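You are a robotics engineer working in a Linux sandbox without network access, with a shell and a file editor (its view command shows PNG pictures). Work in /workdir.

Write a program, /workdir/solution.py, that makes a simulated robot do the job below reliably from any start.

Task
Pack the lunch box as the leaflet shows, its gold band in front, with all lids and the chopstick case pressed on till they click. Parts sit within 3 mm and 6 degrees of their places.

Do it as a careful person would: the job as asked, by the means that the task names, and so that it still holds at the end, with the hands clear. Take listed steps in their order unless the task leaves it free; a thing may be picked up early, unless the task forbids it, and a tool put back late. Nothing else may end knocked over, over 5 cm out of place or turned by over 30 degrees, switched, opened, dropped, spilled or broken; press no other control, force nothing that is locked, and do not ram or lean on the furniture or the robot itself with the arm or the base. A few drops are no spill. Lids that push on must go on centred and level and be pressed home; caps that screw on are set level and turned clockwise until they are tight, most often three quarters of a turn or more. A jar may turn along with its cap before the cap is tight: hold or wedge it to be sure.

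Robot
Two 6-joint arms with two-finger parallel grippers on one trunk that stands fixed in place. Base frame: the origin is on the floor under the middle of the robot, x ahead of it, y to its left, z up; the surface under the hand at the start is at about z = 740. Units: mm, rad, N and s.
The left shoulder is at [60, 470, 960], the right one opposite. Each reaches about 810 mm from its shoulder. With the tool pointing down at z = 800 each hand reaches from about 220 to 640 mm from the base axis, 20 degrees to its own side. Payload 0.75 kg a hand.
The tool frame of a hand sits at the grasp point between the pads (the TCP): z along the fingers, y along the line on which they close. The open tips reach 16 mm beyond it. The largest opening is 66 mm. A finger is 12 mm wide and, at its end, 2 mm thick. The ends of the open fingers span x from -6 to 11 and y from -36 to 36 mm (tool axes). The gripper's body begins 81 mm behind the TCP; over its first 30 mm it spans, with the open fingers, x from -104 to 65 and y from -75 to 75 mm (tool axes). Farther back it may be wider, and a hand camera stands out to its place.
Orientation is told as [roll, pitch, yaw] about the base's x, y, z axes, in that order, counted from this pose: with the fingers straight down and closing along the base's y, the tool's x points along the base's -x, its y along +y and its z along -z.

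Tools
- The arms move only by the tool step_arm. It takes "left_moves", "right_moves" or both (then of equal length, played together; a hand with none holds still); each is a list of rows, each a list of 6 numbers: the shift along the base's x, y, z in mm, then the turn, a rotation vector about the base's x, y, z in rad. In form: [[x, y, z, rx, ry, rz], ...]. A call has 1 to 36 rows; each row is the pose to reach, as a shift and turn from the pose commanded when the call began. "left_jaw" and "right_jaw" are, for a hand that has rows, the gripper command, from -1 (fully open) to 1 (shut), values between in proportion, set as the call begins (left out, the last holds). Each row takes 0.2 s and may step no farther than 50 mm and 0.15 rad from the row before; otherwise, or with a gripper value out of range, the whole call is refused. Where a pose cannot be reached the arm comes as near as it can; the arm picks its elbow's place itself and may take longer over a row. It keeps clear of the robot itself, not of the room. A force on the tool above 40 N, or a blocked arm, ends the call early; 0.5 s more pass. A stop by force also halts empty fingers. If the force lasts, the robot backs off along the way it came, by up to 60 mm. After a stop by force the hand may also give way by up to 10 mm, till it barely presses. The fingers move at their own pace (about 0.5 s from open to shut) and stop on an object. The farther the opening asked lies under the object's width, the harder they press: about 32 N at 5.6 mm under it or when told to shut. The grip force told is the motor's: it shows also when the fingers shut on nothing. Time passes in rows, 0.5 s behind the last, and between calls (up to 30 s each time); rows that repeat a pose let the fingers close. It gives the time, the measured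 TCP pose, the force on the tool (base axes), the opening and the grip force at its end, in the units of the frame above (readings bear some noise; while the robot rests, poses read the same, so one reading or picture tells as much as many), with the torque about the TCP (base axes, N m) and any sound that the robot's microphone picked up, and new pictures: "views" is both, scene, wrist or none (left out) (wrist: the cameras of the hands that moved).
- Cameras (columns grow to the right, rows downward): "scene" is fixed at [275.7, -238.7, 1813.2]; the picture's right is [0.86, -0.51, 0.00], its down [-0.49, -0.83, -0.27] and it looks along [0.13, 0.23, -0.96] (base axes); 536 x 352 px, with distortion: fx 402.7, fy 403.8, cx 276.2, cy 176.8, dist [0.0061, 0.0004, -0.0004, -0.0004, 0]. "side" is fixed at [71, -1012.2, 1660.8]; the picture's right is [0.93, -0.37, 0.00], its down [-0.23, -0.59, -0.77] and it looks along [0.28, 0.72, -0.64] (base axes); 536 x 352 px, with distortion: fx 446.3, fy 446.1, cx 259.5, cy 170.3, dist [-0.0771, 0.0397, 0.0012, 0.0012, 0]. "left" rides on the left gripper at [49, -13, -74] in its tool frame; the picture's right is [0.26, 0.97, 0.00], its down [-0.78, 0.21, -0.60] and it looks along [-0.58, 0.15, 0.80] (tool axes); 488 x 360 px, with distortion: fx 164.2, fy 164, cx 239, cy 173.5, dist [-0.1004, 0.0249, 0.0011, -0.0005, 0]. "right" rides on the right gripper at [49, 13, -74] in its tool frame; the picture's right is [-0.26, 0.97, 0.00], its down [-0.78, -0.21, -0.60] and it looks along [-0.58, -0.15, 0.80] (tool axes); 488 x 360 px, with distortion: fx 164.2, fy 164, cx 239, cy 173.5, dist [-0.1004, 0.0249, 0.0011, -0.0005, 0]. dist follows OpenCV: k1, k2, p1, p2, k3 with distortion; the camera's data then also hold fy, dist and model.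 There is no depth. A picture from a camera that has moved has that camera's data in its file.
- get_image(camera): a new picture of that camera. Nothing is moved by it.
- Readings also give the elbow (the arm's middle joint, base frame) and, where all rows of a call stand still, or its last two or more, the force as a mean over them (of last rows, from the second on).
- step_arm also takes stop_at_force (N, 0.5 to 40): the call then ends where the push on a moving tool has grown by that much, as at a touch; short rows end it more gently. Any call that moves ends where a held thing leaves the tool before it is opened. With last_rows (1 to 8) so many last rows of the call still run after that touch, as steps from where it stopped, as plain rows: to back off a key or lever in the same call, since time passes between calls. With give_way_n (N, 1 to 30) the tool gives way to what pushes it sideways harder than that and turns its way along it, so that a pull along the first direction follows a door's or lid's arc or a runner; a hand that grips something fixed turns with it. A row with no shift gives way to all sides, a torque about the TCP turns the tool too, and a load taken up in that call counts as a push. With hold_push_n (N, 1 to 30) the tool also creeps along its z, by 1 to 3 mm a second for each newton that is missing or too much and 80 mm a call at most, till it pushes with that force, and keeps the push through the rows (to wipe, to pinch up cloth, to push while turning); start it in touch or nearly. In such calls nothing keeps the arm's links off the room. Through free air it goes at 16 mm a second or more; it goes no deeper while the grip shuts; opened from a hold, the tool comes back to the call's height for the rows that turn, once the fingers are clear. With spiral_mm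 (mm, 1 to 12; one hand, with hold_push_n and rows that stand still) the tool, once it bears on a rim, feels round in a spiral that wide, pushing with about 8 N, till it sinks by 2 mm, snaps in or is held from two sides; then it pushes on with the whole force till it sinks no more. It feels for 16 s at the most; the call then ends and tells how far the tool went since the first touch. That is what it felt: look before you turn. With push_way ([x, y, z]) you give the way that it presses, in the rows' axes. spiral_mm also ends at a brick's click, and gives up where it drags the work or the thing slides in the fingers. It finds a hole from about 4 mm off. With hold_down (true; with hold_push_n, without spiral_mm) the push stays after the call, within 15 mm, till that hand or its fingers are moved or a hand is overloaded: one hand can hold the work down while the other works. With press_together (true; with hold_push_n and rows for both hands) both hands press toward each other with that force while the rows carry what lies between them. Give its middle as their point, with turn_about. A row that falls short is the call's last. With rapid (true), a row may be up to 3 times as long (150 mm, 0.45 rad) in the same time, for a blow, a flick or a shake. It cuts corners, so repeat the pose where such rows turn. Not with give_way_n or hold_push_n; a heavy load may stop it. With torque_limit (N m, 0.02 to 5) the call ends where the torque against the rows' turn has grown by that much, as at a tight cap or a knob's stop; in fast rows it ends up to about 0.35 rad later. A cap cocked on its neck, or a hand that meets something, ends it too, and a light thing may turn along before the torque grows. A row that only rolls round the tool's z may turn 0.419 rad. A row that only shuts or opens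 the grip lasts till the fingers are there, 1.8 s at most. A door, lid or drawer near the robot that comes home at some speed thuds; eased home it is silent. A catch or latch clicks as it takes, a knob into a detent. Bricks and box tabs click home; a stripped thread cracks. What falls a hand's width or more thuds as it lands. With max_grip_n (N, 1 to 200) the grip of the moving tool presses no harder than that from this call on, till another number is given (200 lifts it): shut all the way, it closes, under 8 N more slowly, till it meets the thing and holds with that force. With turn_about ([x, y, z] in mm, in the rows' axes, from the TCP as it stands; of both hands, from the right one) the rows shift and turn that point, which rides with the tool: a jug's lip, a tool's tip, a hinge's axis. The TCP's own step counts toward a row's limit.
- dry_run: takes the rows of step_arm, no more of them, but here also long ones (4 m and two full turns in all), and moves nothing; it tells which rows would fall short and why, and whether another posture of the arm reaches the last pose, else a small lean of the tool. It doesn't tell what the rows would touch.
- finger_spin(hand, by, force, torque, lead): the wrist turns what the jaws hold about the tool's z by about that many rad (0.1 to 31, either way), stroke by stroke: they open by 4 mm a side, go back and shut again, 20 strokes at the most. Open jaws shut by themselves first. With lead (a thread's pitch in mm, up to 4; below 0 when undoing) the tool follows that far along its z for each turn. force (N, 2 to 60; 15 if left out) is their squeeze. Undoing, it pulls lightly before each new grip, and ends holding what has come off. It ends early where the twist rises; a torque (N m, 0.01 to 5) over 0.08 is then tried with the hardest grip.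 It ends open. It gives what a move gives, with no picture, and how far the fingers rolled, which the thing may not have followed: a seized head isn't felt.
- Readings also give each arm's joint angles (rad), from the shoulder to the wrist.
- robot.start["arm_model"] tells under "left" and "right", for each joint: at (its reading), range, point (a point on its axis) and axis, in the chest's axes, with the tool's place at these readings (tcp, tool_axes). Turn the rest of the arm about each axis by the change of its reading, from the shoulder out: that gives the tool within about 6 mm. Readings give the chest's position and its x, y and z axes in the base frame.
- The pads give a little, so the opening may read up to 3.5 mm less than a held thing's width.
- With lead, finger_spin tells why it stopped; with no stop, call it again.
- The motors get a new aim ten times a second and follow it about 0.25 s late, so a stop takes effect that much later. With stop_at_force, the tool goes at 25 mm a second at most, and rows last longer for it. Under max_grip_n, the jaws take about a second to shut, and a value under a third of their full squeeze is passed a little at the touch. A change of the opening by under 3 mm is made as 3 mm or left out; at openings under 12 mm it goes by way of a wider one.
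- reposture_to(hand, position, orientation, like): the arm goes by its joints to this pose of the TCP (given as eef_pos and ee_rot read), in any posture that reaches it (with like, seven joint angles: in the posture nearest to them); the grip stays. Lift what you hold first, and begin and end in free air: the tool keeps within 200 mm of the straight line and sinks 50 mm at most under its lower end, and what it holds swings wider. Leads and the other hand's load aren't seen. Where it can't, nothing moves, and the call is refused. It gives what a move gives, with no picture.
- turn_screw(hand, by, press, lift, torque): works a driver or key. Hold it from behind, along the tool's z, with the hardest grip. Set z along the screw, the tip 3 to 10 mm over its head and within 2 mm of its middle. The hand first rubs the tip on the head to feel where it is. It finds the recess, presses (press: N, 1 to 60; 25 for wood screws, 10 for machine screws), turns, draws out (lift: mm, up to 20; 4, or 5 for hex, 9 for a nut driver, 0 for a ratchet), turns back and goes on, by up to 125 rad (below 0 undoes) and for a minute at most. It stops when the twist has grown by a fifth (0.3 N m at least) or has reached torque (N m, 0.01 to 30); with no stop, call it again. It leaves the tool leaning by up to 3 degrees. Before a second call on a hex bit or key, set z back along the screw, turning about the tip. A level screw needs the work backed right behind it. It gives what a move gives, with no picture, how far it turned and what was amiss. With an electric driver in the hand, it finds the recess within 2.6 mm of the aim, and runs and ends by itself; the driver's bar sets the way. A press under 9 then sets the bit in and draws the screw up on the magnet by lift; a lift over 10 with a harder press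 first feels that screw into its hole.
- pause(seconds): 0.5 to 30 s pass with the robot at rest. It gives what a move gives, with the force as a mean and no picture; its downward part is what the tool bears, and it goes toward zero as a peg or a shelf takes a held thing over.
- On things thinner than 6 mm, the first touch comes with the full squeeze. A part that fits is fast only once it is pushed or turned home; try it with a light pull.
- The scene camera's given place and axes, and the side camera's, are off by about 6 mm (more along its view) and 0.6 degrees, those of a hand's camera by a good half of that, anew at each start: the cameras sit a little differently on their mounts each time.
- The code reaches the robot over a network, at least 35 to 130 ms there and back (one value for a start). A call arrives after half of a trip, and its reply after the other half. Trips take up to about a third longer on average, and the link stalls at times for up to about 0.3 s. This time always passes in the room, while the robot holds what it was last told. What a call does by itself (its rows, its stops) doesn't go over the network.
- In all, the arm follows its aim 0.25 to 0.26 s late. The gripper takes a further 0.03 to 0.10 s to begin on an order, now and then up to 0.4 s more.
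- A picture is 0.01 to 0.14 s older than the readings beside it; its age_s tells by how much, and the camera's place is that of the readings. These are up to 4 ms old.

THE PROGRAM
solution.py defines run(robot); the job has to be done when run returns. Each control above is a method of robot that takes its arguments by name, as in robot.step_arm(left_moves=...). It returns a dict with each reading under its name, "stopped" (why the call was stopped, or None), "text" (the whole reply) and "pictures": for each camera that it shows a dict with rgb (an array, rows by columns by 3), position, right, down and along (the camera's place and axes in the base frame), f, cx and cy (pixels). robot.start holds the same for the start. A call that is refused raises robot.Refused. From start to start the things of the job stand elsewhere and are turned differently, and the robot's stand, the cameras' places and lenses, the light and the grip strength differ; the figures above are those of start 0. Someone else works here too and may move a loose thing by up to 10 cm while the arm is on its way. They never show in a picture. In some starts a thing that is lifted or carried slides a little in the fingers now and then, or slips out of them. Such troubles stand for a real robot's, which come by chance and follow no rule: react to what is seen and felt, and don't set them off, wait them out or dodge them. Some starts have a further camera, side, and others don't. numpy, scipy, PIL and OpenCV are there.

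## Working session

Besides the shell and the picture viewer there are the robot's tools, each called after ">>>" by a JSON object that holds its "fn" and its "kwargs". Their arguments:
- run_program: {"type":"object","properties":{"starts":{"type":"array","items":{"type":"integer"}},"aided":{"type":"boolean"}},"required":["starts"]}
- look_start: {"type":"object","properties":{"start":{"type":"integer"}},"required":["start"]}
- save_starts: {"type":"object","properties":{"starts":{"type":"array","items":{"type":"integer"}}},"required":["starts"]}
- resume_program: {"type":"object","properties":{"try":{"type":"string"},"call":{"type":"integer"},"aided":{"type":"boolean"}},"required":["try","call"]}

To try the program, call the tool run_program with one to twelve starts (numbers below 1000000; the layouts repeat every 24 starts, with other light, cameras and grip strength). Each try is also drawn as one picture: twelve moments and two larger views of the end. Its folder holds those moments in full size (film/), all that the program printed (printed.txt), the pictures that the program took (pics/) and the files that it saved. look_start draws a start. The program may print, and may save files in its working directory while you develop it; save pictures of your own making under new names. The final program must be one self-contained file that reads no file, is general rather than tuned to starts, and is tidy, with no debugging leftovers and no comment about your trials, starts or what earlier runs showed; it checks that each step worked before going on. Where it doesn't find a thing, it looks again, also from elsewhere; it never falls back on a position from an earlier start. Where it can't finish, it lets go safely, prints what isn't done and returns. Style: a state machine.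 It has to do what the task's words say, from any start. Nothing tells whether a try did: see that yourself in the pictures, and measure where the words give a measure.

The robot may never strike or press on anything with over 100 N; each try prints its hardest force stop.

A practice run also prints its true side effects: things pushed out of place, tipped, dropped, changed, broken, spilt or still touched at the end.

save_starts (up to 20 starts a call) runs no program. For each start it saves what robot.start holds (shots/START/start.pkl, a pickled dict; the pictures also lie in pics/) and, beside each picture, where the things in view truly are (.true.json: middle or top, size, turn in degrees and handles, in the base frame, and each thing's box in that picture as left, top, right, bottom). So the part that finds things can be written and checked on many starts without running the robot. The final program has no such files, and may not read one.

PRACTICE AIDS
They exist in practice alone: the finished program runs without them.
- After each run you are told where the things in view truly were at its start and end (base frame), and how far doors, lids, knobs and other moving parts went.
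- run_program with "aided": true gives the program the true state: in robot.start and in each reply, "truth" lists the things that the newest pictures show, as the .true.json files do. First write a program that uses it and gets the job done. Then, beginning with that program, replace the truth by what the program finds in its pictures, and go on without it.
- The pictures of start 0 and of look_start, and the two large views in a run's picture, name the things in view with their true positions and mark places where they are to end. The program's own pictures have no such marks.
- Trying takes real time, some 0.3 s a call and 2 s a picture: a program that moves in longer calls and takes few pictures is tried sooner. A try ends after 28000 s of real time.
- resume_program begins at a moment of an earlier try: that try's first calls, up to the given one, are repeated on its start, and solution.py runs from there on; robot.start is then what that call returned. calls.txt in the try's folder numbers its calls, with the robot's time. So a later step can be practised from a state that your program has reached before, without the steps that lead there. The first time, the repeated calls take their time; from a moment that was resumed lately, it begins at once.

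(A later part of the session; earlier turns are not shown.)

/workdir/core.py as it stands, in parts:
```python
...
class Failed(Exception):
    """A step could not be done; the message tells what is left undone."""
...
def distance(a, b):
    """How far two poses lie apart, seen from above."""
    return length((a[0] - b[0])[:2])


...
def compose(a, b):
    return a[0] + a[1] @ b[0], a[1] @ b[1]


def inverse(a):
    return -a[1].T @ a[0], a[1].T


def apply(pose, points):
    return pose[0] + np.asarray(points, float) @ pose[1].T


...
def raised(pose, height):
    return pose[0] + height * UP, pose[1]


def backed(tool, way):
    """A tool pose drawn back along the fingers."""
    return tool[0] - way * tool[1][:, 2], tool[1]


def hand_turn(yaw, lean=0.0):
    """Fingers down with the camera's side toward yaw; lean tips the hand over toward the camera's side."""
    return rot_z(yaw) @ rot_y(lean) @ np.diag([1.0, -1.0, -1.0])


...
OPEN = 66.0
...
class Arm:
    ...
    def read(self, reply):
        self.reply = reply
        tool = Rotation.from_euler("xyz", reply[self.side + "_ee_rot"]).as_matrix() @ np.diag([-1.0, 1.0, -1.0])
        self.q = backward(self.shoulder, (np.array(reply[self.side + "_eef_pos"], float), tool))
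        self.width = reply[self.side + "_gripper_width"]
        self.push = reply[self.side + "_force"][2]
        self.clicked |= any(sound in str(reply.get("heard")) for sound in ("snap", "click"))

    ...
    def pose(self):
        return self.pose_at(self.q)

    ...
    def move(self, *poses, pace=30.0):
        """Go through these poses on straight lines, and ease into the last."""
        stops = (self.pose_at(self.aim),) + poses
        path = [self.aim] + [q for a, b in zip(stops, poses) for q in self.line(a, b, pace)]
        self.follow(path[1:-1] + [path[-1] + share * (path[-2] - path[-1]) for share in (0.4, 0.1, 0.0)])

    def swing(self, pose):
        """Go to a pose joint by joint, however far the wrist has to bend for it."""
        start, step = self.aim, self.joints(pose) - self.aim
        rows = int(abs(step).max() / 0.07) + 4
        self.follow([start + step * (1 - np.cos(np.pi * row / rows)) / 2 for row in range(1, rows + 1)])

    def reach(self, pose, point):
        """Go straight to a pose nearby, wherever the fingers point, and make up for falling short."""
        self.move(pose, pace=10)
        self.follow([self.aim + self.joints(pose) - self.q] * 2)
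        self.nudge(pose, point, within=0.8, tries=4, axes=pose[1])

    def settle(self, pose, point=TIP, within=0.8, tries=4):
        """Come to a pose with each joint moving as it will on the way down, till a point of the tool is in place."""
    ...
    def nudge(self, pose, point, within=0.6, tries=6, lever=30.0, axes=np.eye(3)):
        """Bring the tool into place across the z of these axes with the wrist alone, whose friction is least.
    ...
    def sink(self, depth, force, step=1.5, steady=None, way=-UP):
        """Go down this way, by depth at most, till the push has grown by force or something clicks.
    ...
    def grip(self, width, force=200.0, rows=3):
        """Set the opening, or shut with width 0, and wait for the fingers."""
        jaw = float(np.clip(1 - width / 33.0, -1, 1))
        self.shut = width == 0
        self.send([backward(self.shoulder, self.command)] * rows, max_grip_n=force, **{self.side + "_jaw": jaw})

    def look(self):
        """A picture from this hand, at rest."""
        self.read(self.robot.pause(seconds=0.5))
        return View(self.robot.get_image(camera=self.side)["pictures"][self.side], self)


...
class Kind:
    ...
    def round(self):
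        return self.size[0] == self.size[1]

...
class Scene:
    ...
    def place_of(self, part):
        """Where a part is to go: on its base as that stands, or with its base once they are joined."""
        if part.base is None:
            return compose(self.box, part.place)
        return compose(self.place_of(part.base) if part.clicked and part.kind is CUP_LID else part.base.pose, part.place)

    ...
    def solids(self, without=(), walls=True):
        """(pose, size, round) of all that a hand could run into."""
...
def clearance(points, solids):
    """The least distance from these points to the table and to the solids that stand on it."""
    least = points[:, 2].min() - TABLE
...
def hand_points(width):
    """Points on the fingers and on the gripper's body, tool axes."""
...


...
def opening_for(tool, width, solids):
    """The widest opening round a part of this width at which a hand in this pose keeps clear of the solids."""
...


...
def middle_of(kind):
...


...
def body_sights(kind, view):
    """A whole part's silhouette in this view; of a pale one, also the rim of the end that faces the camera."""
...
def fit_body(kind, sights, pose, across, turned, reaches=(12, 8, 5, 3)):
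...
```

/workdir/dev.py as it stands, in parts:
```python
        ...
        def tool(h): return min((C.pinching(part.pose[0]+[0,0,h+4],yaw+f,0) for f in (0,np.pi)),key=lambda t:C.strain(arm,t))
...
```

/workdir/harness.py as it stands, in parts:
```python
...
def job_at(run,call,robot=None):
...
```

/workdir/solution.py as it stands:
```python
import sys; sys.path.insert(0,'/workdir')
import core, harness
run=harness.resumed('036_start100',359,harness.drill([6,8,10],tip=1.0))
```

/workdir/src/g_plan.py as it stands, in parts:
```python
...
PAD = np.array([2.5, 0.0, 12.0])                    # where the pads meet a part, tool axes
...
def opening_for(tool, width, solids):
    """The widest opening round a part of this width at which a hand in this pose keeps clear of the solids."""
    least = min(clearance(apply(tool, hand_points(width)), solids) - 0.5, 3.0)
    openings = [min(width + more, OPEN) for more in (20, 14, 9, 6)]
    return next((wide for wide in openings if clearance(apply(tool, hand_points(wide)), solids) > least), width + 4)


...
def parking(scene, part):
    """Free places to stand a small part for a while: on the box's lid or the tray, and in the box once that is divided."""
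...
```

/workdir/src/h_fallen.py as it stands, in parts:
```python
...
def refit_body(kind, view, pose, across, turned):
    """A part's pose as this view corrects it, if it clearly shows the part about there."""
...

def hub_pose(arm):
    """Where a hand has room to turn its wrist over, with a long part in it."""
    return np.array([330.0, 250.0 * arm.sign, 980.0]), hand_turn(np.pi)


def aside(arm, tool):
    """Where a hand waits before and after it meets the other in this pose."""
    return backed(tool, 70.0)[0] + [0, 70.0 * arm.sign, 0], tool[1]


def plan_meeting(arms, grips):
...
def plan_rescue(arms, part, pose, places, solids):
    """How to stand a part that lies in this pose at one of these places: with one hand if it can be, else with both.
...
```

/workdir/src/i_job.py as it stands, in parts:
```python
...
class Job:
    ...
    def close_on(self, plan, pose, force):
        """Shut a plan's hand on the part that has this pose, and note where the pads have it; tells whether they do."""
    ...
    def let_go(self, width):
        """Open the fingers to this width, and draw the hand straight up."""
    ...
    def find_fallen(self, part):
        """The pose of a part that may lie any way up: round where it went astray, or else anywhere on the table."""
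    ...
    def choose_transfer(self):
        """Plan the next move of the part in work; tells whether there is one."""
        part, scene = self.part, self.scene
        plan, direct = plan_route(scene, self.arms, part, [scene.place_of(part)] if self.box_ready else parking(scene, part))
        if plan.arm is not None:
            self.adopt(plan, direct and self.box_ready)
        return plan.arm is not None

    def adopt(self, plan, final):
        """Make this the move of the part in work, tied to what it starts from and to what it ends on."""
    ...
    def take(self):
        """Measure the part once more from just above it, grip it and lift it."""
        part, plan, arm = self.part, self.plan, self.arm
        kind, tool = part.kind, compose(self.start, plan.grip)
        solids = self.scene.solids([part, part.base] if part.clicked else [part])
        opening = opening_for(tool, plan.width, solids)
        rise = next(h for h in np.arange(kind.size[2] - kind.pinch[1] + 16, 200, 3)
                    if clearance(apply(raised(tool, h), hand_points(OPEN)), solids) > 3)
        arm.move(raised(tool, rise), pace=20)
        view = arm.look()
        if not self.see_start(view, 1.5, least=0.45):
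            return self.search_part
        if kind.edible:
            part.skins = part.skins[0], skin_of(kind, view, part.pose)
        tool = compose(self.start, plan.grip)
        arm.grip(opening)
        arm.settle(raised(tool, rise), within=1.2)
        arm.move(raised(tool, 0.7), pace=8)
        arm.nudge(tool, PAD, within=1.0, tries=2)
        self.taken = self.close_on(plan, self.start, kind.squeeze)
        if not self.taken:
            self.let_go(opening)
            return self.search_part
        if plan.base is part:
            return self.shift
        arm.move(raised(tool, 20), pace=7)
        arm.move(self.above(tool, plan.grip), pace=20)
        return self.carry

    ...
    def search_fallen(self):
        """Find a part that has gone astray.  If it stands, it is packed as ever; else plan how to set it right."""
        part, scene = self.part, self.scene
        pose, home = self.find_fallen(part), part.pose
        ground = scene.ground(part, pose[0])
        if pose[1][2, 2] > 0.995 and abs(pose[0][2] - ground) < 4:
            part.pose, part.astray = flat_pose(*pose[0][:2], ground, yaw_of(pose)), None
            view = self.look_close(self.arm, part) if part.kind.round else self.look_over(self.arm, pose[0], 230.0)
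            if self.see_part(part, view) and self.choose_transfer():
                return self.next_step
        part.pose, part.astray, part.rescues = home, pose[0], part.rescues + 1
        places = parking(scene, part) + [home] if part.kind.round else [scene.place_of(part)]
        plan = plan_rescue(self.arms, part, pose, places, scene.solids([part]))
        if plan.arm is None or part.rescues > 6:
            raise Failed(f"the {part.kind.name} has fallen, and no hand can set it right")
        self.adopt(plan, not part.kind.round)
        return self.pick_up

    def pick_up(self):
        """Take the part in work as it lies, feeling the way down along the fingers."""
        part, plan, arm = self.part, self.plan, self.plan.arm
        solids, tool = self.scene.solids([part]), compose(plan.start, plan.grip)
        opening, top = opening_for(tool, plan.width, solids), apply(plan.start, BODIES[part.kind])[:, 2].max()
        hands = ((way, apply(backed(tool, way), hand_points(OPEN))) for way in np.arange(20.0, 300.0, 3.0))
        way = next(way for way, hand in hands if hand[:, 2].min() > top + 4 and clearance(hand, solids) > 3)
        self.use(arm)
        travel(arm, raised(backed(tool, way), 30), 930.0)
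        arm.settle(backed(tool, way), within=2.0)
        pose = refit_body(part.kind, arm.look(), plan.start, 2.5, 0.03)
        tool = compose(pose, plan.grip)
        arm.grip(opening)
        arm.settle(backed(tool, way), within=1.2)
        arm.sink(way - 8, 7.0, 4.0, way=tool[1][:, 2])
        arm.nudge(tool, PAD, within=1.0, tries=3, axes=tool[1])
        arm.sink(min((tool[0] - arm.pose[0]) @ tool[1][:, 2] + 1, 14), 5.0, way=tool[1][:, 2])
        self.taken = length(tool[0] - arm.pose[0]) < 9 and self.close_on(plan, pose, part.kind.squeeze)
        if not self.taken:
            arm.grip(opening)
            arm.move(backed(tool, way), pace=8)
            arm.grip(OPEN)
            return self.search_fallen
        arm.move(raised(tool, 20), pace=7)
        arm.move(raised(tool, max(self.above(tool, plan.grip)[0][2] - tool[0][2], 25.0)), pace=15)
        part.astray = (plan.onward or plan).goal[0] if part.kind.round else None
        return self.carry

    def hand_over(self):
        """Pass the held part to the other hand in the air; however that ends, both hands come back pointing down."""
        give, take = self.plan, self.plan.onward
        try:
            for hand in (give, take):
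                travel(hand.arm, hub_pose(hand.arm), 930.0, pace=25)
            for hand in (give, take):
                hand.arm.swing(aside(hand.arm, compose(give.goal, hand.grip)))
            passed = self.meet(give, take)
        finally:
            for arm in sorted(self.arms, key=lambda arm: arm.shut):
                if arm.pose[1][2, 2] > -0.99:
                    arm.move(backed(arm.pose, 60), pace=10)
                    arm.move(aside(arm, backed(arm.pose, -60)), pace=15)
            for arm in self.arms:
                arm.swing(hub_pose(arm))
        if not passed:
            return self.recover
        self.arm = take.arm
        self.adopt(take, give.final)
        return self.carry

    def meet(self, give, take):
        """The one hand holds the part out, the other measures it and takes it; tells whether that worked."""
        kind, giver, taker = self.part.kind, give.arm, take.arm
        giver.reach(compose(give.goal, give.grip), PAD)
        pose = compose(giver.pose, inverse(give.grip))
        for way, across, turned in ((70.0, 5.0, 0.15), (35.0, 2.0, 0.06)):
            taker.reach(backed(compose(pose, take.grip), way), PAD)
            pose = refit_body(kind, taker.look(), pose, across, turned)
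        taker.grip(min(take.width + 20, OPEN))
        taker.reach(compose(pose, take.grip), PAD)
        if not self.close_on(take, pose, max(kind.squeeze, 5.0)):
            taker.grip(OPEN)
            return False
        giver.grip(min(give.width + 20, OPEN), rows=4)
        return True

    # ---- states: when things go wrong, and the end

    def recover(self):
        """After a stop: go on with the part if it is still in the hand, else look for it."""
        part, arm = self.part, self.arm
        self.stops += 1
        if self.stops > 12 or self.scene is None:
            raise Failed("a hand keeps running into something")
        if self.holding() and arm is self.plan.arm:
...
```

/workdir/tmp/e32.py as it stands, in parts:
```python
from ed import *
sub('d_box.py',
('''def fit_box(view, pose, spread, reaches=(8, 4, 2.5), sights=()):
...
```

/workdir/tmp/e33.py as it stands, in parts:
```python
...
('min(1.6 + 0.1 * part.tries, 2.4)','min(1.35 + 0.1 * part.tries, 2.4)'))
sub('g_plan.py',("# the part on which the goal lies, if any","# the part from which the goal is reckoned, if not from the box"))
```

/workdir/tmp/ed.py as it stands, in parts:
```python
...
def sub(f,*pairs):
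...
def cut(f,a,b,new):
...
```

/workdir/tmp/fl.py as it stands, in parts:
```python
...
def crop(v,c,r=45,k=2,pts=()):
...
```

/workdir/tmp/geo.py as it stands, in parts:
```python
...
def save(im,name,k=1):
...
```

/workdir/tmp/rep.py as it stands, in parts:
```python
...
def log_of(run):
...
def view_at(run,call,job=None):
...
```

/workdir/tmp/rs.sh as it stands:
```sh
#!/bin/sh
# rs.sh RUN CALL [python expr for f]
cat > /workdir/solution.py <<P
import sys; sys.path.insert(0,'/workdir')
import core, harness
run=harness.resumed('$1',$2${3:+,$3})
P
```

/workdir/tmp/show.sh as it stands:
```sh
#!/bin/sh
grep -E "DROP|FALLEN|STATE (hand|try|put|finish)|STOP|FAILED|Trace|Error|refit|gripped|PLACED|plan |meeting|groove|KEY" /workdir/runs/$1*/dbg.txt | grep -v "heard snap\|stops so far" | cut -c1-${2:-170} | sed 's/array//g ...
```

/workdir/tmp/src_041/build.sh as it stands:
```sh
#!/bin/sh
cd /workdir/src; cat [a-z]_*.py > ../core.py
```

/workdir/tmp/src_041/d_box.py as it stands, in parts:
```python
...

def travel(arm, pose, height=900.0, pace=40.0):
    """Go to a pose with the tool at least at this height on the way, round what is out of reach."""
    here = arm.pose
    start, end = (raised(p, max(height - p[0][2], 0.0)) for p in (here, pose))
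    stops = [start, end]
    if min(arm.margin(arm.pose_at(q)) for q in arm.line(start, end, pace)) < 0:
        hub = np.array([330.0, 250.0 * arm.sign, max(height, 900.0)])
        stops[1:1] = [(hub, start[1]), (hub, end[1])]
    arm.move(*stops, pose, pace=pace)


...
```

```bash
cd /workdir; sed -i "s/and 'stopped in' not in key:/and 'stopped in' not in key and 'stops so far' not in key:/" harness.py; sed -i 's/grep -v "heard snap"/grep -v "heard snap\\|stops so far"/' tmp/show.sh; sed -i '/stops so far/d' runs/046*/dbg.txt; awk -F'[[ ]' '$2>=637 && $2<=705' runs/046_start100/dbg.txt | cut -c1-130 | grep -v "nudge\|level"; cd tmp; python - <<'E'
from rep import *
run='046_start100'; L,X=log_of(run); b=X['base']
for n in (652,677):
    job=harness.job_at(run,n-1); pl=job.plan; tool=C.compose(job.start,pl.grip); a=pl.arm
    S=job.scene.solids([job.part]); op=C.opening_for(tool,pl.width,S)
    print(n,a.side,'tool in box',C.apply(C.inverse(job.scene.box),tool[0]),'closing',job.scene.box[1].T@tool[1][:,1],'open',op,[round(C.clearance(C.apply(tool,C.hand_points(w)),S),1) for w in (43,47,52,57,63)])
    for m in range(n-5,n+1):
        e=L[m-b]
        if 'left_eef_pos' in e[2]: a.read(e[2]); print('  ',m,e[0],C.apply(C.inverse(job.scene.box),a.pose[0]),a.width,e[2][a.side+'_force'])
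E
```

```text
[637 1227s]   skin rice roll [ -0.   -0.7 146.    0.   -0. ] 0.99
[637 1227s]   skin rice roll [-0.1 -0.4 52.6 -0.  -0. ] 0.84
[637 1227s] FALLEN rice roll 0.85 (array([277.9, -21.3, 744.2]), 0)
[640 1236s] part rice roll right [-0.  -0.3 -0.2 -0. ] 1.0 52
[640 1236s]   skin rice roll [ -0.2  -0.5 146.4   0.   -0. ] 0.98
[640 1236s]   short False 64.74494118723332 2.1426955815032933
[640 1236s] plan right 9.8 [ 0.  0. 18.] 5.0 True
[640 1236s] STATE next_step rice roll
[640 1236s] STATE approach rice roll
[640 1236s]   short False 64.74494118723332 2.1426955815032933
[640 1236s] plan right 9.8 [ 0.  0. 18.] 5.0 True
[643 1243s] box right [-1.1 -0.4 -0.1 -0.9] 0.9 44 22.9
[643 1243s] part rice roll right [ 1.5 -0.4 -0.2  0. ] 1.0 50
[643 1243s]   skin rice roll [-1.3 -0.5  0.5  0.  -0. ] 0.98
[643 1243s] STATE take rice roll
[646 1246s] box right [-0.1  0.1 -0.1  0.2] 0.87 41 16.8
[646 1246s] part rice roll right [ 0.3  0.2 -0.2 -0. ] 1.0 49
[646 1246s]   skin rice roll [ 0.1 -0.2 -0.2  0.  -0. ] 0.99
[652 1259s] STOPPED stopped in row 7 (right hand): the force on the tool passed its limit at 45 N (the readings are from after the
[652 1259s] STATE recover rice roll
[659 1272s] box left [ 1.  -0.3 -0.3 -0.2] 0.93 84 31.9
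[659 1272s] STATE search_part rice roll
[662 1275s] box left [-0.2  0.1 -0.2 -0.1] 0.94 82 32.5
[666 1283s] cand rice roll 0.65 [277. -22. 744.] [(1.0, 52)]
[666 1283s] STATE next_step rice roll
[666 1283s] STATE approach rice roll
[666 1283s]   short False 61.55851590460637 2.1376963801805653
[666 1283s] plan right 10.1 [ 0.  0. 18.] 0.0 True
[669 1290s] box right [ 0.7  2.4 -0.  -0. ] 0.9 45 24.6
[669 1290s] part rice roll right [-0.7 -2.6 -0.2  0. ] 1.0 50
[669 1290s]   skin rice roll [-0.7  2.6 -0.   0.  -0. ] 0.99
[669 1290s] STATE take rice roll
[672 1293s] box right [-0.2 -0.4 -0.2  0.2] 0.93 39 22.0
[672 1293s] part rice roll right [ 0.3  0.1 -0.5 -0. ] 1.0 50
[672 1293s]   skin rice roll [ 0.1 -0.3 -0.1  0.  -0. ] 0.99
[677 1304s] STOPPED stopped in row 7 (right hand): the force on the tool passed its limit at 46 N (the readings are from after the
[677 1304s] STATE recover rice roll
[684 1317s] box left [ 0.8  0.5 -0.2 -0.4] 0.96 75 31.5
[684 1317s] STATE search_part rice roll
[687 1320s] box left [-0.5  0.2 -0.2 -0.1] 0.9 72 29.6
[691 1329s] cand rice roll 0.65 [277.  -19.3 744. ] [(1.0, 52)]
[691 1329s] STATE next_step rice roll
[691 1329s] STATE approach rice roll
[691 1329s]   short False 63.12270858576669 2.1399148792127844
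[691 1329s] plan left 11.0 [ 0.  0. 18.] 10.0 True
[695 1338s] box left [-0.2  0.2 -0.4  0.4] 0.84 69 116.9
[695 1338s] part rice roll left [-0.4 -1.7 -0.1 -0. ] 1.0 51
[695 1338s]   skin rice roll [-0.4  1.8 -0.2 -0.   0. ] 0.99
[695 1338s] STATE take rice roll
[698 1341s] box left [ 0.2 -0.  -0.1 -0.1] 0.84 57 91.3
[698 1341s] part rice roll left [ 0.2 -0.1 -0.2  0. ] 1.0 51
[698 1341s]   skin rice roll [-0.   0.1  0.3 -0.   0. ] 0.99
[705 1354s] gripped 37.8 2.3 [-0.4  0.4  0.7  0.5 -0.  -0. ]
652 right tool in box [ 35.3 -40.1  34.2] closing [-0.8  0.5  0. ] open 63 [np.float64(-1.7), np.float64(-1.9), np.float64(-1.8), np.float64(-1.8), np.float64(-1.9)]
   647 step_arm [ 34.8 -39.8  69.6] 63.0 [-0.7, -0.7, 2.8]
   648 step_arm [ 35.2 -38.6  72. ] 63.0 [0.6, 1.0, 3.6]
   649 step_arm [ 34.1 -38.7  70.7] 63.0 [0.6, 1.4, 3.0]
   650 step_arm [ 35.  -39.   72.9] 63.0 [0.6, 1.3, 3.3]
   651 step_arm [ 35.5 -40.3  70.6] 63.0 [0.8, 0.5, 3.4]
   652 step_arm [ 32.8 -38.7  62.7] 62.6 [-1.4, -2.0, 3.6]
677 right tool in box [ 36.7 -39.8  34. ] closing [-0.8  0.5  0.1] open 63 [np.float64(-1.4), np.float64(-1.7), np.float64(-1.9), np.float64(-1.9), np.float64(-1.9)]
   673 step_arm [ 34.4 -42.5  64.2] 63.0 [-2.1, -2.9, 4.8]
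   674 step_arm [ 34.4 -42.8  64.1] 63.0 [1.5, 1.7, 5.0]
   675 step_arm [ 34.8 -40.3  64.6] 63.0 [0.5, -0.2, 2.9]
   676 step_arm [ 36.3 -39.4  66.7] 63.0 [1.5, 1.6, 2.3]
   677 step_arm [ 34.3 -38.4  58.7] 59.8 [-1.1, -2.4, -1.6]
```

```bash
cd /workdir/tmp; cat > vh.py <<'E'
"vh.py RUN calls: views with the hand-over's expected pose"
from fl import *
import glob
run=glob.glob('/workdir/runs/'+sys.argv[1]+'*')[0].split('/')[-1]; L,X=log_of(run); b=X['base']; ims=[]
for n in map(int,sys.argv[2:]):
    job=harness.job_at(run,n); v=view_at(run,n,job); g=job.plan; g.arm.read(L[n-b-1][2]); k=job.part.kind
    p=C.compose(g.arm.pose,C.inverse(g.grip)); f=C.fit_body(k,C.body_sights(k,v),p,5.,.15,(16,10,6,4,3))
    ims.append(crop(v,C.apply(p,C.middle_of(k)),80,3,[(C.apply(p,C.BODIES[k]),(255,0,0)),(C.apply(f.pose,C.BODIES[k]),(0,255,255))]))
ims+=[ims[0]*0]*(-len(ims)%3); save(np.vstack([np.hstack(ims[i:i+3]) for i in range(0,len(ims),3)]),'a')
E
python vh.py 046 462 470 558 565 1083 1091
```

```text
(no output)
```

View /workdir/tmp/a.png

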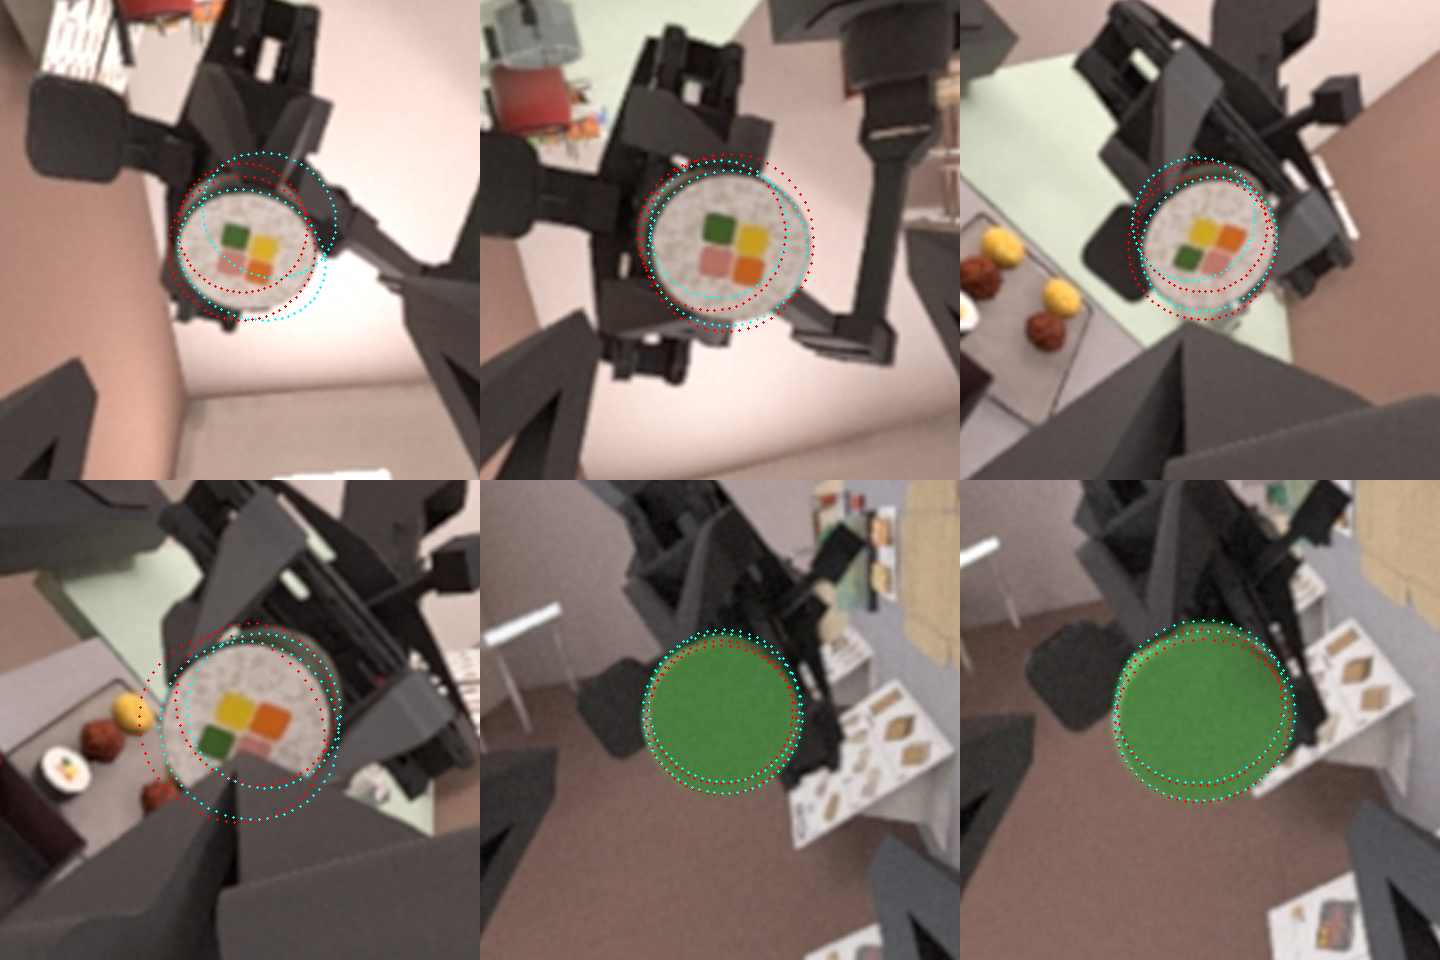

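```bash
cd /workdir/tmp; cat > e1.py <<'E'
from ed import *
sub('g_plan.py',('''    least = min(clearance(apply(tool, hand_points(width)), solids) - 0.5, 3.0)
''',''),("solids) > least), width + 4)","solids) > 3), width + 4)"))
sub('h_fallen.py',('''def hub_pose(arm):
    """Where a hand has room to turn its wrist over, with a long part in it."""
    return np.array([330.0, 250.0 * arm.sign, 980.0]), hand_turn(np.pi)


''',''))
sub('d_box.py',('''def travel(arm, pose, height=900.0, pace=40.0):
    """Go to a pose with the tool at least at this height on the way, round what is out of reach."""
''','''def hub_pose(arm):
    """Where a hand has room to turn its wrist over, with a long part in it."""
    return np.array([330.0, 250.0 * arm.sign, 980.0]), hand_turn(np.pi)


def travel(arm, pose, height=900.0, pace=40.0):
    """Go to a pose with the tool at least at this height on the way, round what is out of reach."""
    if arm.pose[1][2, 2] > -0.4 or abs(arm.q[3]) > 1.7:
        arm.swing(hub_pose(arm))
'''))
J='i_job.py'
cut(J,"    def hand_over(self):","    # ---- states: when things go wrong",'''    def hand_over(self):
        """Pass the held part to the other hand in the air, and bring both hands back to pointing down."""
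        give, take = self.plan, self.plan.onward
        take.arm.grip(OPEN)
        for hand in (give, take):
            travel(hand.arm, hub_pose(hand.arm), 930.0, pace=25)
        for hand in (give, take):
            hand.arm.swing(aside(hand.arm, compose(give.goal, hand.grip)))
        with contextlib.suppress(Stopped):
            self.meet(give, take)
        passed = take.arm.shut and take.holds
        if passed:
            self.adopt(take, give.final)
        else:
            take.grip = backed(take.grip, -2.0)
        empty, self.arm = give if passed else take, self.plan.arm
        tool = compose(give.goal, empty.grip)
        empty.arm.grip(min(empty.width + 20, OPEN), rows=4)
        empty.arm.move(backed(tool, 70.0), aside(empty.arm, tool), pace=10)
        empty.arm.grip(OPEN)
        for arm in (empty.arm, self.arm):
            arm.swing(hub_pose(arm))
        return self.carry if passed else self.recover

    def meet(self, give, take):
        """The one hand holds the part out; the other measures it, and shuts on it.

        From so near and straight on, the outline of a round part tells neither its distance nor its tilt.
        """
        kind, taker = self.part.kind, take.arm
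        give.arm.reach(compose(give.goal, give.grip), PAD)
        pose = compose(give.arm.pose, inverse(give.grip))
        for way, across, turned in ((70.0, 5.0, 0.15), (35.0, 2.0, 0.06)):
            spread = (np.array([across, across, 0.1]), 0.01) if kind.round else (across, turned)
            taker.reach(backed(compose(pose, take.grip), way), PAD)
            pose = refit_body(kind, taker.look(), pose, *spread)
        taker.grip(min(take.width + 20, OPEN))
        taker.reach(compose(pose, take.grip), PAD)
        self.close_on(take, pose, kind.squeeze)

''')
sub(J,("opening, top = opening_for(tool, plan.width, solids), apply","opening, top = opening_for(raised(tool, 6), plan.width, solids), apply"),
('''        part, scene = self.part, self.scene
        pose, home = self.find_fallen(part), part.pose
''','''        part, scene = self.part, self.scene
        pose, home = self.find_fallen(part), part.pose
'''),
('''        part.pose, part.astray, part.rescues = home, pose[0], part.rescues + 1
        places = parking(scene, part) + [home] if part.kind.round else [scene.place_of(part)]
        plan = plan_rescue(self.arms, part, pose, places, scene.solids([part]))
        if plan.arm is None or part.rescues > 6:
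            raise Failed(f"the {part.kind.name} has fallen, and no hand can set it right")
''','''        part.pose = home
        return self.rescue(pose)

    def rescue(self, pose):
        """Plan to take the part in work from this pose by any grip: a long one to its place, a small one to a free spot."""
        part, scene = self.part, self.scene
        part.astray, part.rescues = pose[0], part.rescues + 1
        free = parking(scene, part) + [part.pose] * (distance(part.pose, pose) > 12)
        plan = plan_rescue(self.arms, part, pose, free if part.kind.round else [scene.place_of(part)], scene.solids([part]))
        if plan.arm is None or part.rescues > 6:
            raise Failed(f"no hand can take the {part.kind.name} as it lies")
'''),
('''        arm.move(raised(tool, 0.7), pace=8)
        arm.nudge(tool, PAD, within=1.0, tries=2)
''','''        if clearance(apply(tool, hand_points(opening)), solids) > 0:
            arm.move(raised(tool, 0.7), pace=8)
        else:
            arm.sink(rise, 10.0, step=3.0)
        if arm.pose[0][2] > tool[0][2] + 8:
            self.let_go(opening)
            return self.search_part if plan.base is part or part.clicked else self.rescue(part.pose)
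        arm.nudge(tool, PAD, within=1.0, tries=2)
'''),
("        opening = opening_for(tool, plan.width, solids)\n        rise","        rise"),
("        tool = compose(self.start, plan.grip)\n        arm.grip(opening)\n        arm.settle(raised(tool, rise)","        tool = compose(self.start, plan.grip)\n        opening = opening_for(tool, plan.width, solids)\n        arm.grip(opening)\n        arm.settle(raised(tool, rise)"))
E
python e1.py; sh ../src/build.sh; sh rs.sh 036_start100 359 "harness.drill([6,7,8,10],tip=1.1)"; sed -i 's/|refit|gripped|PLACED|plan |meeting|groove|KEY"/|gripped|PLACED|KEY$3"/' show.sh; cat show.sh
```

```text
#!/bin/sh
grep -E "DROP|FALLEN|STATE (hand|try|put|finish)|STOP|FAILED|Trace|Error|gripped|PLACED|KEY$3" /workdir/runs/$1*/dbg.txt | grep -v "heard snap\|stops so far" | cut -c1-${2:-170} | sed 's/array//g; s/np.float64//g'
```

>>> {"fn": "resume_program", "kwargs": {"try": "036_start100", "call": 359, "aided": true}}

```text
start 100: the program ran to its end; ended at 1507 s after 429 calls; force stops 0; side effects: lb roll0 on the floor; picture: runs/047_start100/film.png
truly, at the start (base frame, mm): lunch box middle [497.0, -27.0, 767.0], turned -84.0 degrees; long divider middle [623.0, 255.0, 767.0], turned -94.0 degrees; short divider middle [575.0, 258.0, 767.0], turned -94.0 degrees; small croquette middle [346.0, 319.0, 757.0], turned -87.0 degrees; small croquette middle [426.0, 323.0, 757.0], turned -87.0 degrees; chicken bite middle [350.0, 250.0, 760.0], turned -87.0 degrees; chicken bite middle [430.0, 254.0, 760.0], turned -87.0 degrees; rice roll slice middle [354.0, 183.0, 755.0], turned -87.0 degrees; rice roll slice middle [434.0, 187.0, 755.0], turned -87.0 degrees; kimchi cup middle [320.0, 85.0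, 754.0], turned -48.0 degrees; kimchi cup middle [298.0, -277.0, 754.0], turned 59.0 degrees; cup lid middle [317.0, -51.0, 745.0], turned 74.0 degrees; cup lid middle [315.0, -195.0, 745.0], turned -100.0 degrees; lunch box lid middle [514.0, -308.0, 757.0], turned -97.0 degrees; chopstick case middle [370.0, -336.0, 749.0], turned -86.0 degrees; steel food tray middle [390.0, 253.0, 745.0], turned -87.0 degrees
truly, at the end (base frame, mm): lunch box middle [321.0, 11.0, 767.0], turned -91.0 degrees; long divider middle [321.0, 11.0, 767.0], turned -91.0 degrees; short divider middle [320.0, 11.0, 767.0], turned -1.0 degrees; small croquette middle [346.0, 319.0, 757.0], turned -87.0 degrees; small croquette middle [426.0, 323.0, 757.0], turned -87.0 degrees; chicken bite middle [350.0, 250.0, 760.0], turned -87.0 degrees; chicken bite middle [430.0, 254.0, 760.0], turned -87.0 degrees; rice roll slice middle [108.0, 762.0, 21.0], turned -116.0 degrees; rice roll slice middle [279.0, 42.0, 755.0], turned -92.0 degrees; kimchi cup middle [460.0, -269.0, 765.0], turned -77.0 degrees; kimchi cup middle [298.0, -277.0, 754.0], turned 59.0 degrees; cup lid middle [448.0, -385.0, 756.0], turned 25.0 degrees; cup lid middle [315.0, -195.0, 745.0], turned -100.0 degrees; lunch box lid middle [514.0, -308.0, 757.0], turned -97.0 degrees; chopstick case middle [370.0, -336.0, 749.0], turned -86.0 degrees; steel food tray middle [390.0, 253.0, 745.0], turned -87.0 degrees
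truly, parts that move: pizza box left lid wing turns from 90 (shut) to 0 (open) degrees: 0 at the start, 0 to 0 on the way, 0 at the end; pizza box lid flap turns from 90 (shut) to 0 (open) degrees: 0 at the start, 0 to 0 on the way, 0 at the end; pizza box right lid wing turns from 90 (shut) to 0 (open) degrees: 0 at the start, 0 to 0 on the way, 0 at the end
Giving up: the rice roll is not found again.
Not done: the rice roll is not packed.
Not done: the kimchi cup is not packed.
Not done: the cup lid is not packed.
```

```bash
cd /workdir; sh tmp/show.sh 047 130 "|refit" | head -90
```

```text
[375 696s] gripped 37.8 2.2 [-0.6  1.   0.2  0.4  0.4 -0.8]
[387 722s] DROP rice roll 0.46 [362.5 122.4 842.5] box -1 -> ([391.0, 136.0, 771.0], -21.0, 86, 13)
[429 792s] FALLEN rice roll 0.78 (([392.1, 123.7, 769.2]), 85)
[433 816s]   refit [-0.8  0.3 -0.5 -1.1  0.  -0.2] 0.88 63
[450 837s] gripped 38.2 2.4 [ 1.4 -0.6 -1.1 -0.  -1.   0. ]
[456 851s]   refit [ 0.8 -2.9 -0.3 -1.5  0.   0. ] 0.82 41
[460 857s]   refit [ 0.5 -0.6 -0.3  0.1 -0.3  0. ] 0.88 44
[506 936s] FALLEN rice roll 0.87 (([433. , 191.4, 744.1]), 0)
[523 976s] gripped 37.8 1.9 [-0.6  0.7  0.3 -0.2 -0.  -0.1]
[550 1028s] PLACED rice roll [-0.2  0.2  0. ] 0.3 False None
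[567 1057s] gripped 37.8 2.2 [-1.1  0.6  0.2  0.   0.2 -0.1]
[573 1071s] KEY heard thud
[579 1084s] DROP rice roll 0.43 [318.9 147.1 846.1] box 23 -> ([108.0, 762.0, 21.0], -116.0, 93, 636)
[640 1193s] FALLEN rice roll 0.25 (([391.8, -80.6, 764.2]), 73)
[695 1303s] FALLEN rice roll 0.38 (([736.5,  75.2, 756. ]), 48)
[750 1417s] FALLEN rice roll 0.25 (([ 489.3, -289.6,  813.5]), 124)
[786 1488s] FALLEN rice roll 0.38 (([ 684.6, -205.8,  769.4]), 116)
[786 1488s] FAILED the rice roll is not found again
[786 1488s] STATE finish rice roll
```

```bash
cd /workdir; sh tmp/rs.sh 036_start101 226 "harness.drill(range(14))"
```

```text
(no output)
```

>>> {"fn": "resume_program", "kwargs": {"try": "036_start101", "call": 226, "aided": true}}

```text
start 101: the program ran to its end; ended at 4023 s after 2096 calls; force stops 0; side effects: none; picture: runs/048_start101/film.png
truly, at the start (base frame, mm): lunch box middle [448.0, -130.0, 767.0], turned -90.0 degrees; long divider middle [580.0, 155.0, 767.0], turned -92.0 degrees; short divider middle [532.0, 157.0, 767.0], turned -92.0 degrees; small croquette middle [310.0, 182.0, 757.0], turned -92.0 degrees; small croquette middle [390.0, 180.0, 757.0], turned -92.0 degrees; chicken bite middle [309.0, 113.0, 760.0], turned -92.0 degrees; chicken bite middle [389.0, 111.0, 760.0], turned -92.0 degrees; rice roll slice middle [307.0, 46.0, 755.0], turned -92.0 degrees; rice roll slice middle [387.0, 44.0, 755.0], turned -92.0 degrees; kimchi cup middle [297.0, -106.0, 754.0], turned 132.0 degrees; kimchi cup middle [265.0, -364.0, 754.0], turned 58.0 degrees; cup lid middle [256.0, -182.0, 745.0], turned -78.0 degrees; cup lid middle [263.0, -292.0, 745.0], turned -78.0 degrees; lunch box lid middle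 [479.0, -360.0, 757.0], turned 1.0 degrees; chopstick case middle [333.0, -425.0, 749.0], turned -90.0 degrees; steel food tray middle [349.0, 113.0, 745.0], turned -92.0 degrees
truly, at the end (base frame, mm): lunch box middle [300.0, -108.0, 767.0], turned -97.0 degrees; long divider middle [300.0, -107.0, 767.0], turned -97.0 degrees; short divider middle [300.0, -107.0, 767.0], turned -7.0 degrees; small croquette middle [350.0, -32.0, 757.0], turned -97.0 degrees; small croquette middle [345.0, -82.0, 757.0], turned -96.0 degrees; chicken bite middle [331.0, -192.0, 760.0], turned -97.0 degrees; chicken bite middle [337.0, -142.0, 760.0], turned -95.0 degrees; rice roll slice middle [283.0, -10.0, 764.0], turned 168.0 degrees; rice roll slice middle [386.0, 77.0, 755.0], turned -92.0 degrees; kimchi cup middle [456.0, -416.0, 765.0], turned 134.0 degrees; kimchi cup middle [265.0, -364.0, 754.0], turned 58.0 degrees; cup lid middle [450.0, -306.0, 756.0], turned -49.0 degrees; cup lid middle [263.0, -292.0, 745.0], turned -78.0 degrees; lunch box lid middle [480.0, -363.0, 757.0], turned 1.0 degrees; chopstick case middle [333.0, -425.0, 749.0], turned -90.0 degrees; pizza box lid flap middle [408.0, -580.0, 741.0], turned to 0.0 degrees (shut 90.0, open 0.0)
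truly, parts that move: pizza box lid flap turns from 90 (shut) to 0 (open) degrees: 0 at the start, 0 to 0 on the way, 0 at the end
Giving up: no hand can take the rice roll as it lies.
Not done: the rice roll is not packed.
Not done: the rice roll is not packed.
Not done: the kimchi cup is not packed.
Not done: the kimchi cup is not packed.
Not done: the cup lid is not packed.
Not done: the cup lid is not packed.
Not done: the box lid is not packed.
Not done: the chopstick case is not packed.
```

```bash
cd /workdir; sh tmp/show.sh 048 130 | grep -v gripped | head -90; cd tmp; python sm.py 048_start101 | tail -1
```

```text
[249 465s] DROP long divider 0.35 [494.9 104.1 850.5] box 115 -> ([493.0, 70.0, 763.0], -94.0, 0, 82)
[293 537s] FALLEN long divider 0.85 (([493.4,  64.2, 740.1]), 1)
[340 618s] STATE try_again long divider
[395 708s] PLACED long divider [1.4 0.3 0. ] 179.7 False None
[418 742s] DROP short divider 0.56 [386.4  30.7 844.9] box 25 -> ([400.0, 19.0, 772.0], -47.0, 8, 15)
[462 808s] FALLEN short divider 0.89 (([398.1,  17.1, 749.7]), 8)
[531 913s] PLACED short divider [-0.4 -0.7  0. ] 180.0 False None
[560 958s] DROP croquette 0.08 [391.8 214.4 826.5] box 211 -> ([391.0, 213.0, 757.0], -92.0, 0, 209)
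[604 1025s] FALLEN croquette 0.91 (([392.2, 208.5, 743.4]), 0)
[646 1100s] PLACED croquette [0.3 0.1 0. ] 0.2 False None
[673 1138s] DROP croquette 0.22 [317.4 165.  826.2] box 153 -> ([336.0, 225.0, 756.0], 61.0, 159, 214)
[717 1207s] FALLEN croquette 0.93 (([340.7, 223.7, 770.8]), 163)
[738 1248s] STATE hand_over croquette
[824 1404s] FALLEN croquette 0.92 (([ 388.7, -309.6,  750.3]), 0)
[870 1476s] PLACED croquette [0.3 0.1 0. ] 0.1 False None
[898 1514s] DROP chicken bite 0.12 [309.3 113.3 826.7] box 100 -> ([309.0, 120.0, 760.0], -88.0, 0, 107)
[941 1575s] FALLEN chicken bite 0.88 (([308.7, 116.1, 743.7]), 0)
[990 1658s] PLACED chicken bite [ 1.2 -3.1  0. ] 0.7 False is 3.4 mm and 1 degrees off its place
[1028 1707s] PLACED chicken bite [ 0.1 -1.   0. ] 0.1 False None
[1088 1804s] DROP chicken bite 0.26 [282.8 -33.4 830. ] box -49 -> ([284.0, -34.0, 760.0], -98.0, 0, -50)
[1130 1859s] FALLEN chicken bite 0.78 (([281.8, -36.5, 744. ]), 0)
[1178 1947s] STOPPED stopped in row 6 (right hand): the held thing left the tool; the commanded pose is now the measured one
[1220 2005s] FALLEN chicken bite 0.92 (([265.4, -25.4, 744. ]), 0)
[1260 2071s] PLACED chicken bite [0.1 1.9 0. ] 0.8 False is 1.9 mm and 1 degrees off its place
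[1286 2108s] PLACED chicken bite [ 0.1 -1.   0. ] 0.5 False None
[1313 2148s] DROP rice roll 0.55 [283.2   4.9 829.8] box -14 -> ([291.0, -3.0, 765.0], 166.0, 93, -20)
[1356 2219s] FALLEN rice roll 0.55 (([289.8, -14.2, 767.6]), 77)
[1393 2282s] FALLEN rice roll 0.69 (([291.7,   2.6, 762.4]), 88)
[1474 2421s] FALLEN rice roll 0.38 (([ 666.2, -296. ,  760.3]), 63)
[1512 2497s] FALLEN rice roll 0.48 (([284. , -13.2, 791.2]), 96)
[1586 2628s] FALLEN rice roll 0.51 (([282.9, -13.8, 793.1]), 96)
[1640 2722s] FALLEN rice roll 0.41 (([ 645.8, -189.5,  760.8]), 75)
[1697 2830s] FALLEN rice roll 0.61 (([283.6,   8.7, 766.1]), 92)
[1755 2933s] FALLEN rice roll 0.54 (([292.3, -14.8, 788.3]), 93)
[1793 3002s] FALLEN rice roll 0.47 (([292.6, -16.2, 786.7]), 91)
[1830 3067s] FALLEN rice roll 0.17 (([489.4, 553.2, 822. ]), 161)
[1885 3168s] FALLEN rice roll 0.61 (([294.8,   7.9, 766.3]), 94)
[1940 3269s] FALLEN rice roll 0.53 (([289.5, -15.7, 791.9]), 89)
[1977 3334s] FALLEN rice roll 0.64 (([290.8,   6.1, 762.1]), 90)
[1998 3393s] STATE hand_over rice roll
[2079 3551s] FALLEN rice roll 0.51 (([283.3, -24.9, 792. ]), 98)
[2117 3628s] FALLEN rice roll 0.54 (([284.3, -25.5, 790.3]), 91)
[2154 3699s] FALLEN rice roll 0.17 (([489.5, 553.5, 821.3]), 160)
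[2209 3803s] FALLEN rice roll 0.52 (([280.8, -25.1, 778. ]), 100)
[2263 3900s] FALLEN rice roll 0.38 (([ 669.4, -294.5,  770.2]), 120)
[2320 4006s] FALLEN rice roll 0.63 (([282.8,  -0.8, 764. ]), 93)
[2320 4006s] FAILED no hand can take the rice roll as it lies
[2320 4006s] STATE finish rice roll
chick 1.9/2 | chick 2.3/0 | chops 318.7/7 | croqu 1.1/1 | croqu 1.9/0 | cup 109.3z0 | cup 236.0z11 | kimch 181.0z0 | kimch 311.7z11 | long 1.0/0 | lunch 312.1/8 | rice 154.0/5 | rice 19.2/-5 TILT93 | short 1.0/0
```

```bash
cd /workdir; awk -F'[[ ]' '$2>=1393' runs/048_start101/dbg.txt | grep -E "plan |refit|gripped|STATE (pick|hand|carry|recov|set|search_f)|nudge|STOP" | cut -c1-110 | head -70; cd tmp; python vw.py 048 1339 1393 291 -3 765 45 2
```

```text
[1393 2282s] plan right 22.7 [-1.8  0.5 13.2] 48.0 False
[1393 2282s] STATE pick_up rice roll
[1398 2305s]   refit [ 0.3  5.5  0.7 -0.2  0.   0. ] 0.92 73
[1412 2320s]   nudge [ 0.5  1.6 -0.2] 6.4 5.1
[1413 2321s]   nudge [ 0.3  1.7 -0. ] 6.2 4.4
[1414 2322s]   nudge [0.1 1.4 0.6] 6.2 4.4
[1415 2322s]   nudge [0.3 1.3 0.3] 6.3 3.5
[1425 2338s] gripped 42.9 4.6 [ 3.6 -1.5 -4.8 -0.6  0.1  0.9]
[1427 2343s] STATE carry rice roll
[1432 2356s] STATE recover rice roll
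[1438 2367s] STATE search_fallen rice roll
[1640 2722s] plan left 1.7 [-12.    0.2  11.5] 90.0 False
[1640 2722s] STATE pick_up rice roll
[1645 2748s]   refit [-5.6  1.9  6.1 -3.   0.3 -1.5] 0.8 43
[1651 2755s]   nudge [-1.7 -3.  -0.4] 4.9 2.3
[1652 2756s]   nudge [-0.3 -1.6  0.1] 3.9 2.5
[1653 2757s]   nudge [ 0.1 -1.2  0. ] 3.6 1.9
[1654 2758s]   nudge [0.2 0.6 0.1] 4.1 1.2
[1657 2765s] gripped 0.0 0.0 [-0.4  0.8  1.4 -0.3  0.9 -0.7]
[1660 2769s] STATE search_fallen rice roll
[1697 2830s] plan left 7.4 [-2.5  0.  11.4] 92.0 False
[1697 2830s] STATE pick_up rice roll
[1702 2853s]   refit [-0.1 -4.  -4.4 -3.5  0.6 -0.6] 0.78 56
[1708 2860s]   nudge [ 0.2  3.  -0.3] 19.4 12.2
[1709 2861s]   nudge [ 0.4  3.3 -0.4] 18.8 11.3
[1710 2862s]   nudge [1.2 2.9 0.8] 18.4 12.9
[1711 2863s]   nudge [1.5 2.5 0.6] 18.0 12.4
[1718 2871s] STATE search_fallen rice roll
[1885 3168s] plan left 5.8 [-6.   0.  11.1] 94.0 False
[1885 3168s] STATE pick_up rice roll
[1890 3190s]   refit [-0.2 -3.2 -3.2 -2.7  0.6 -0.8] 0.76 54
[1894 3196s]   nudge [-0.2 -0.7  0.1] 25.1 12.0
[1903 3206s] STATE search_fallen rice roll
[1977 3334s] plan right 7.2 [-10.5   5.8  11.5] 90.0 False
[1977 3334s] STATE pick_up rice roll
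[1982 3365s]   refit [ 0.1  4.6  4.6  6.  -1.2  1.2] 0.59 32
[1990 3377s]   nudge [ 0.1  0.3 -0.1] 7.9 7.8
[1996 3389s] gripped 24.0 2.9 [-1.1 -0.1  4.3  0.3  0.9 -0.4]
[1998 3393s] STATE carry rice roll
[1998 3393s] STATE hand_over rice roll
[2007 3427s]   nudge [ 0.4 -0.  -0.2] -0.4 3.3
[2009 3431s]   nudge [-0.8 -1.5  0.1] -1.5 3.4
[2010 3432s]   nudge [-0.8 -1.4  0. ] -1.4 3.3
[2011 3433s]   nudge [ 0.2  0.5 -0. ] 0.5 3.7
[2013 3434s]   refit [ 3.1  7.7  6.4 -0.  -0.   0.1] 0.41 31
[2015 3437s]   nudge [ 2.  -0.6 -0.5] -0.5 4.1
[2016 3438s]   nudge [ 0.   0.9 -0. ] 0.9 2.0
[2017 3439s]   nudge [ 0.1  0.9 -0. ] 0.9 2.4
[2018 3440s]   nudge [ 0.1  0.7 -0. ] 0.7 3.8
[2020 3441s]   refit [-0.4 -1.1 -0.6 -0.  -0.   0.1] 0.4 30
[2023 3445s]   nudge [ 1.  -1.6  0. ] -1.6 3.2
[2024 3446s]   nudge [ 0.8 -1.4 -0.3] -1.3 2.8
[2025 3447s]   nudge [ 0.8 -1.3 -0.4] -1.3 3.0
[2026 3448s]   nudge [-1.   0.3 -0.5] 0.3 2.6
[2027 3449s]   nudge [-0.2  0.1 -0. ] 0.1 2.9
[2028 3455s] gripped 0.0 6.0 [ 1.8 -0.4  0.5 -0.8 -0.6  0.2]
[2036 3484s] STATE recover rice roll
[2043 3495s] STATE search_fallen rice roll
[2263 3900s] plan right 4.3 [-12.    0.6  11.5] 90.0 False
[2263 3900s] STATE pick_up rice roll
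[2268 3925s]   refit [-4.   5.6 -0.4 -0.6  0.  -1.3] 0.47 25
[2273 3932s]   nudge [-2.2  0.2  0.2] 9.0 3.4
[2274 3932s]   nudge [-1.3  0.8  0.3] 7.8 2.7
[2275 3933s]   nudge [-0.6  0.3  0.1] 7.5 2.5
[2281 3943s] gripped 0.0 23.4 [-2.1  0.2 -1.  -0.3 -0.4  0. ]
[2284 3947s] STATE search_fallen rice roll
[1341, 1344, 1347, 1350, 1353, 1356, 1360, 1363, 1366, 1369, 1372, 1375, 1378, 1381, 1384, 1387, 1390, 1393]
```

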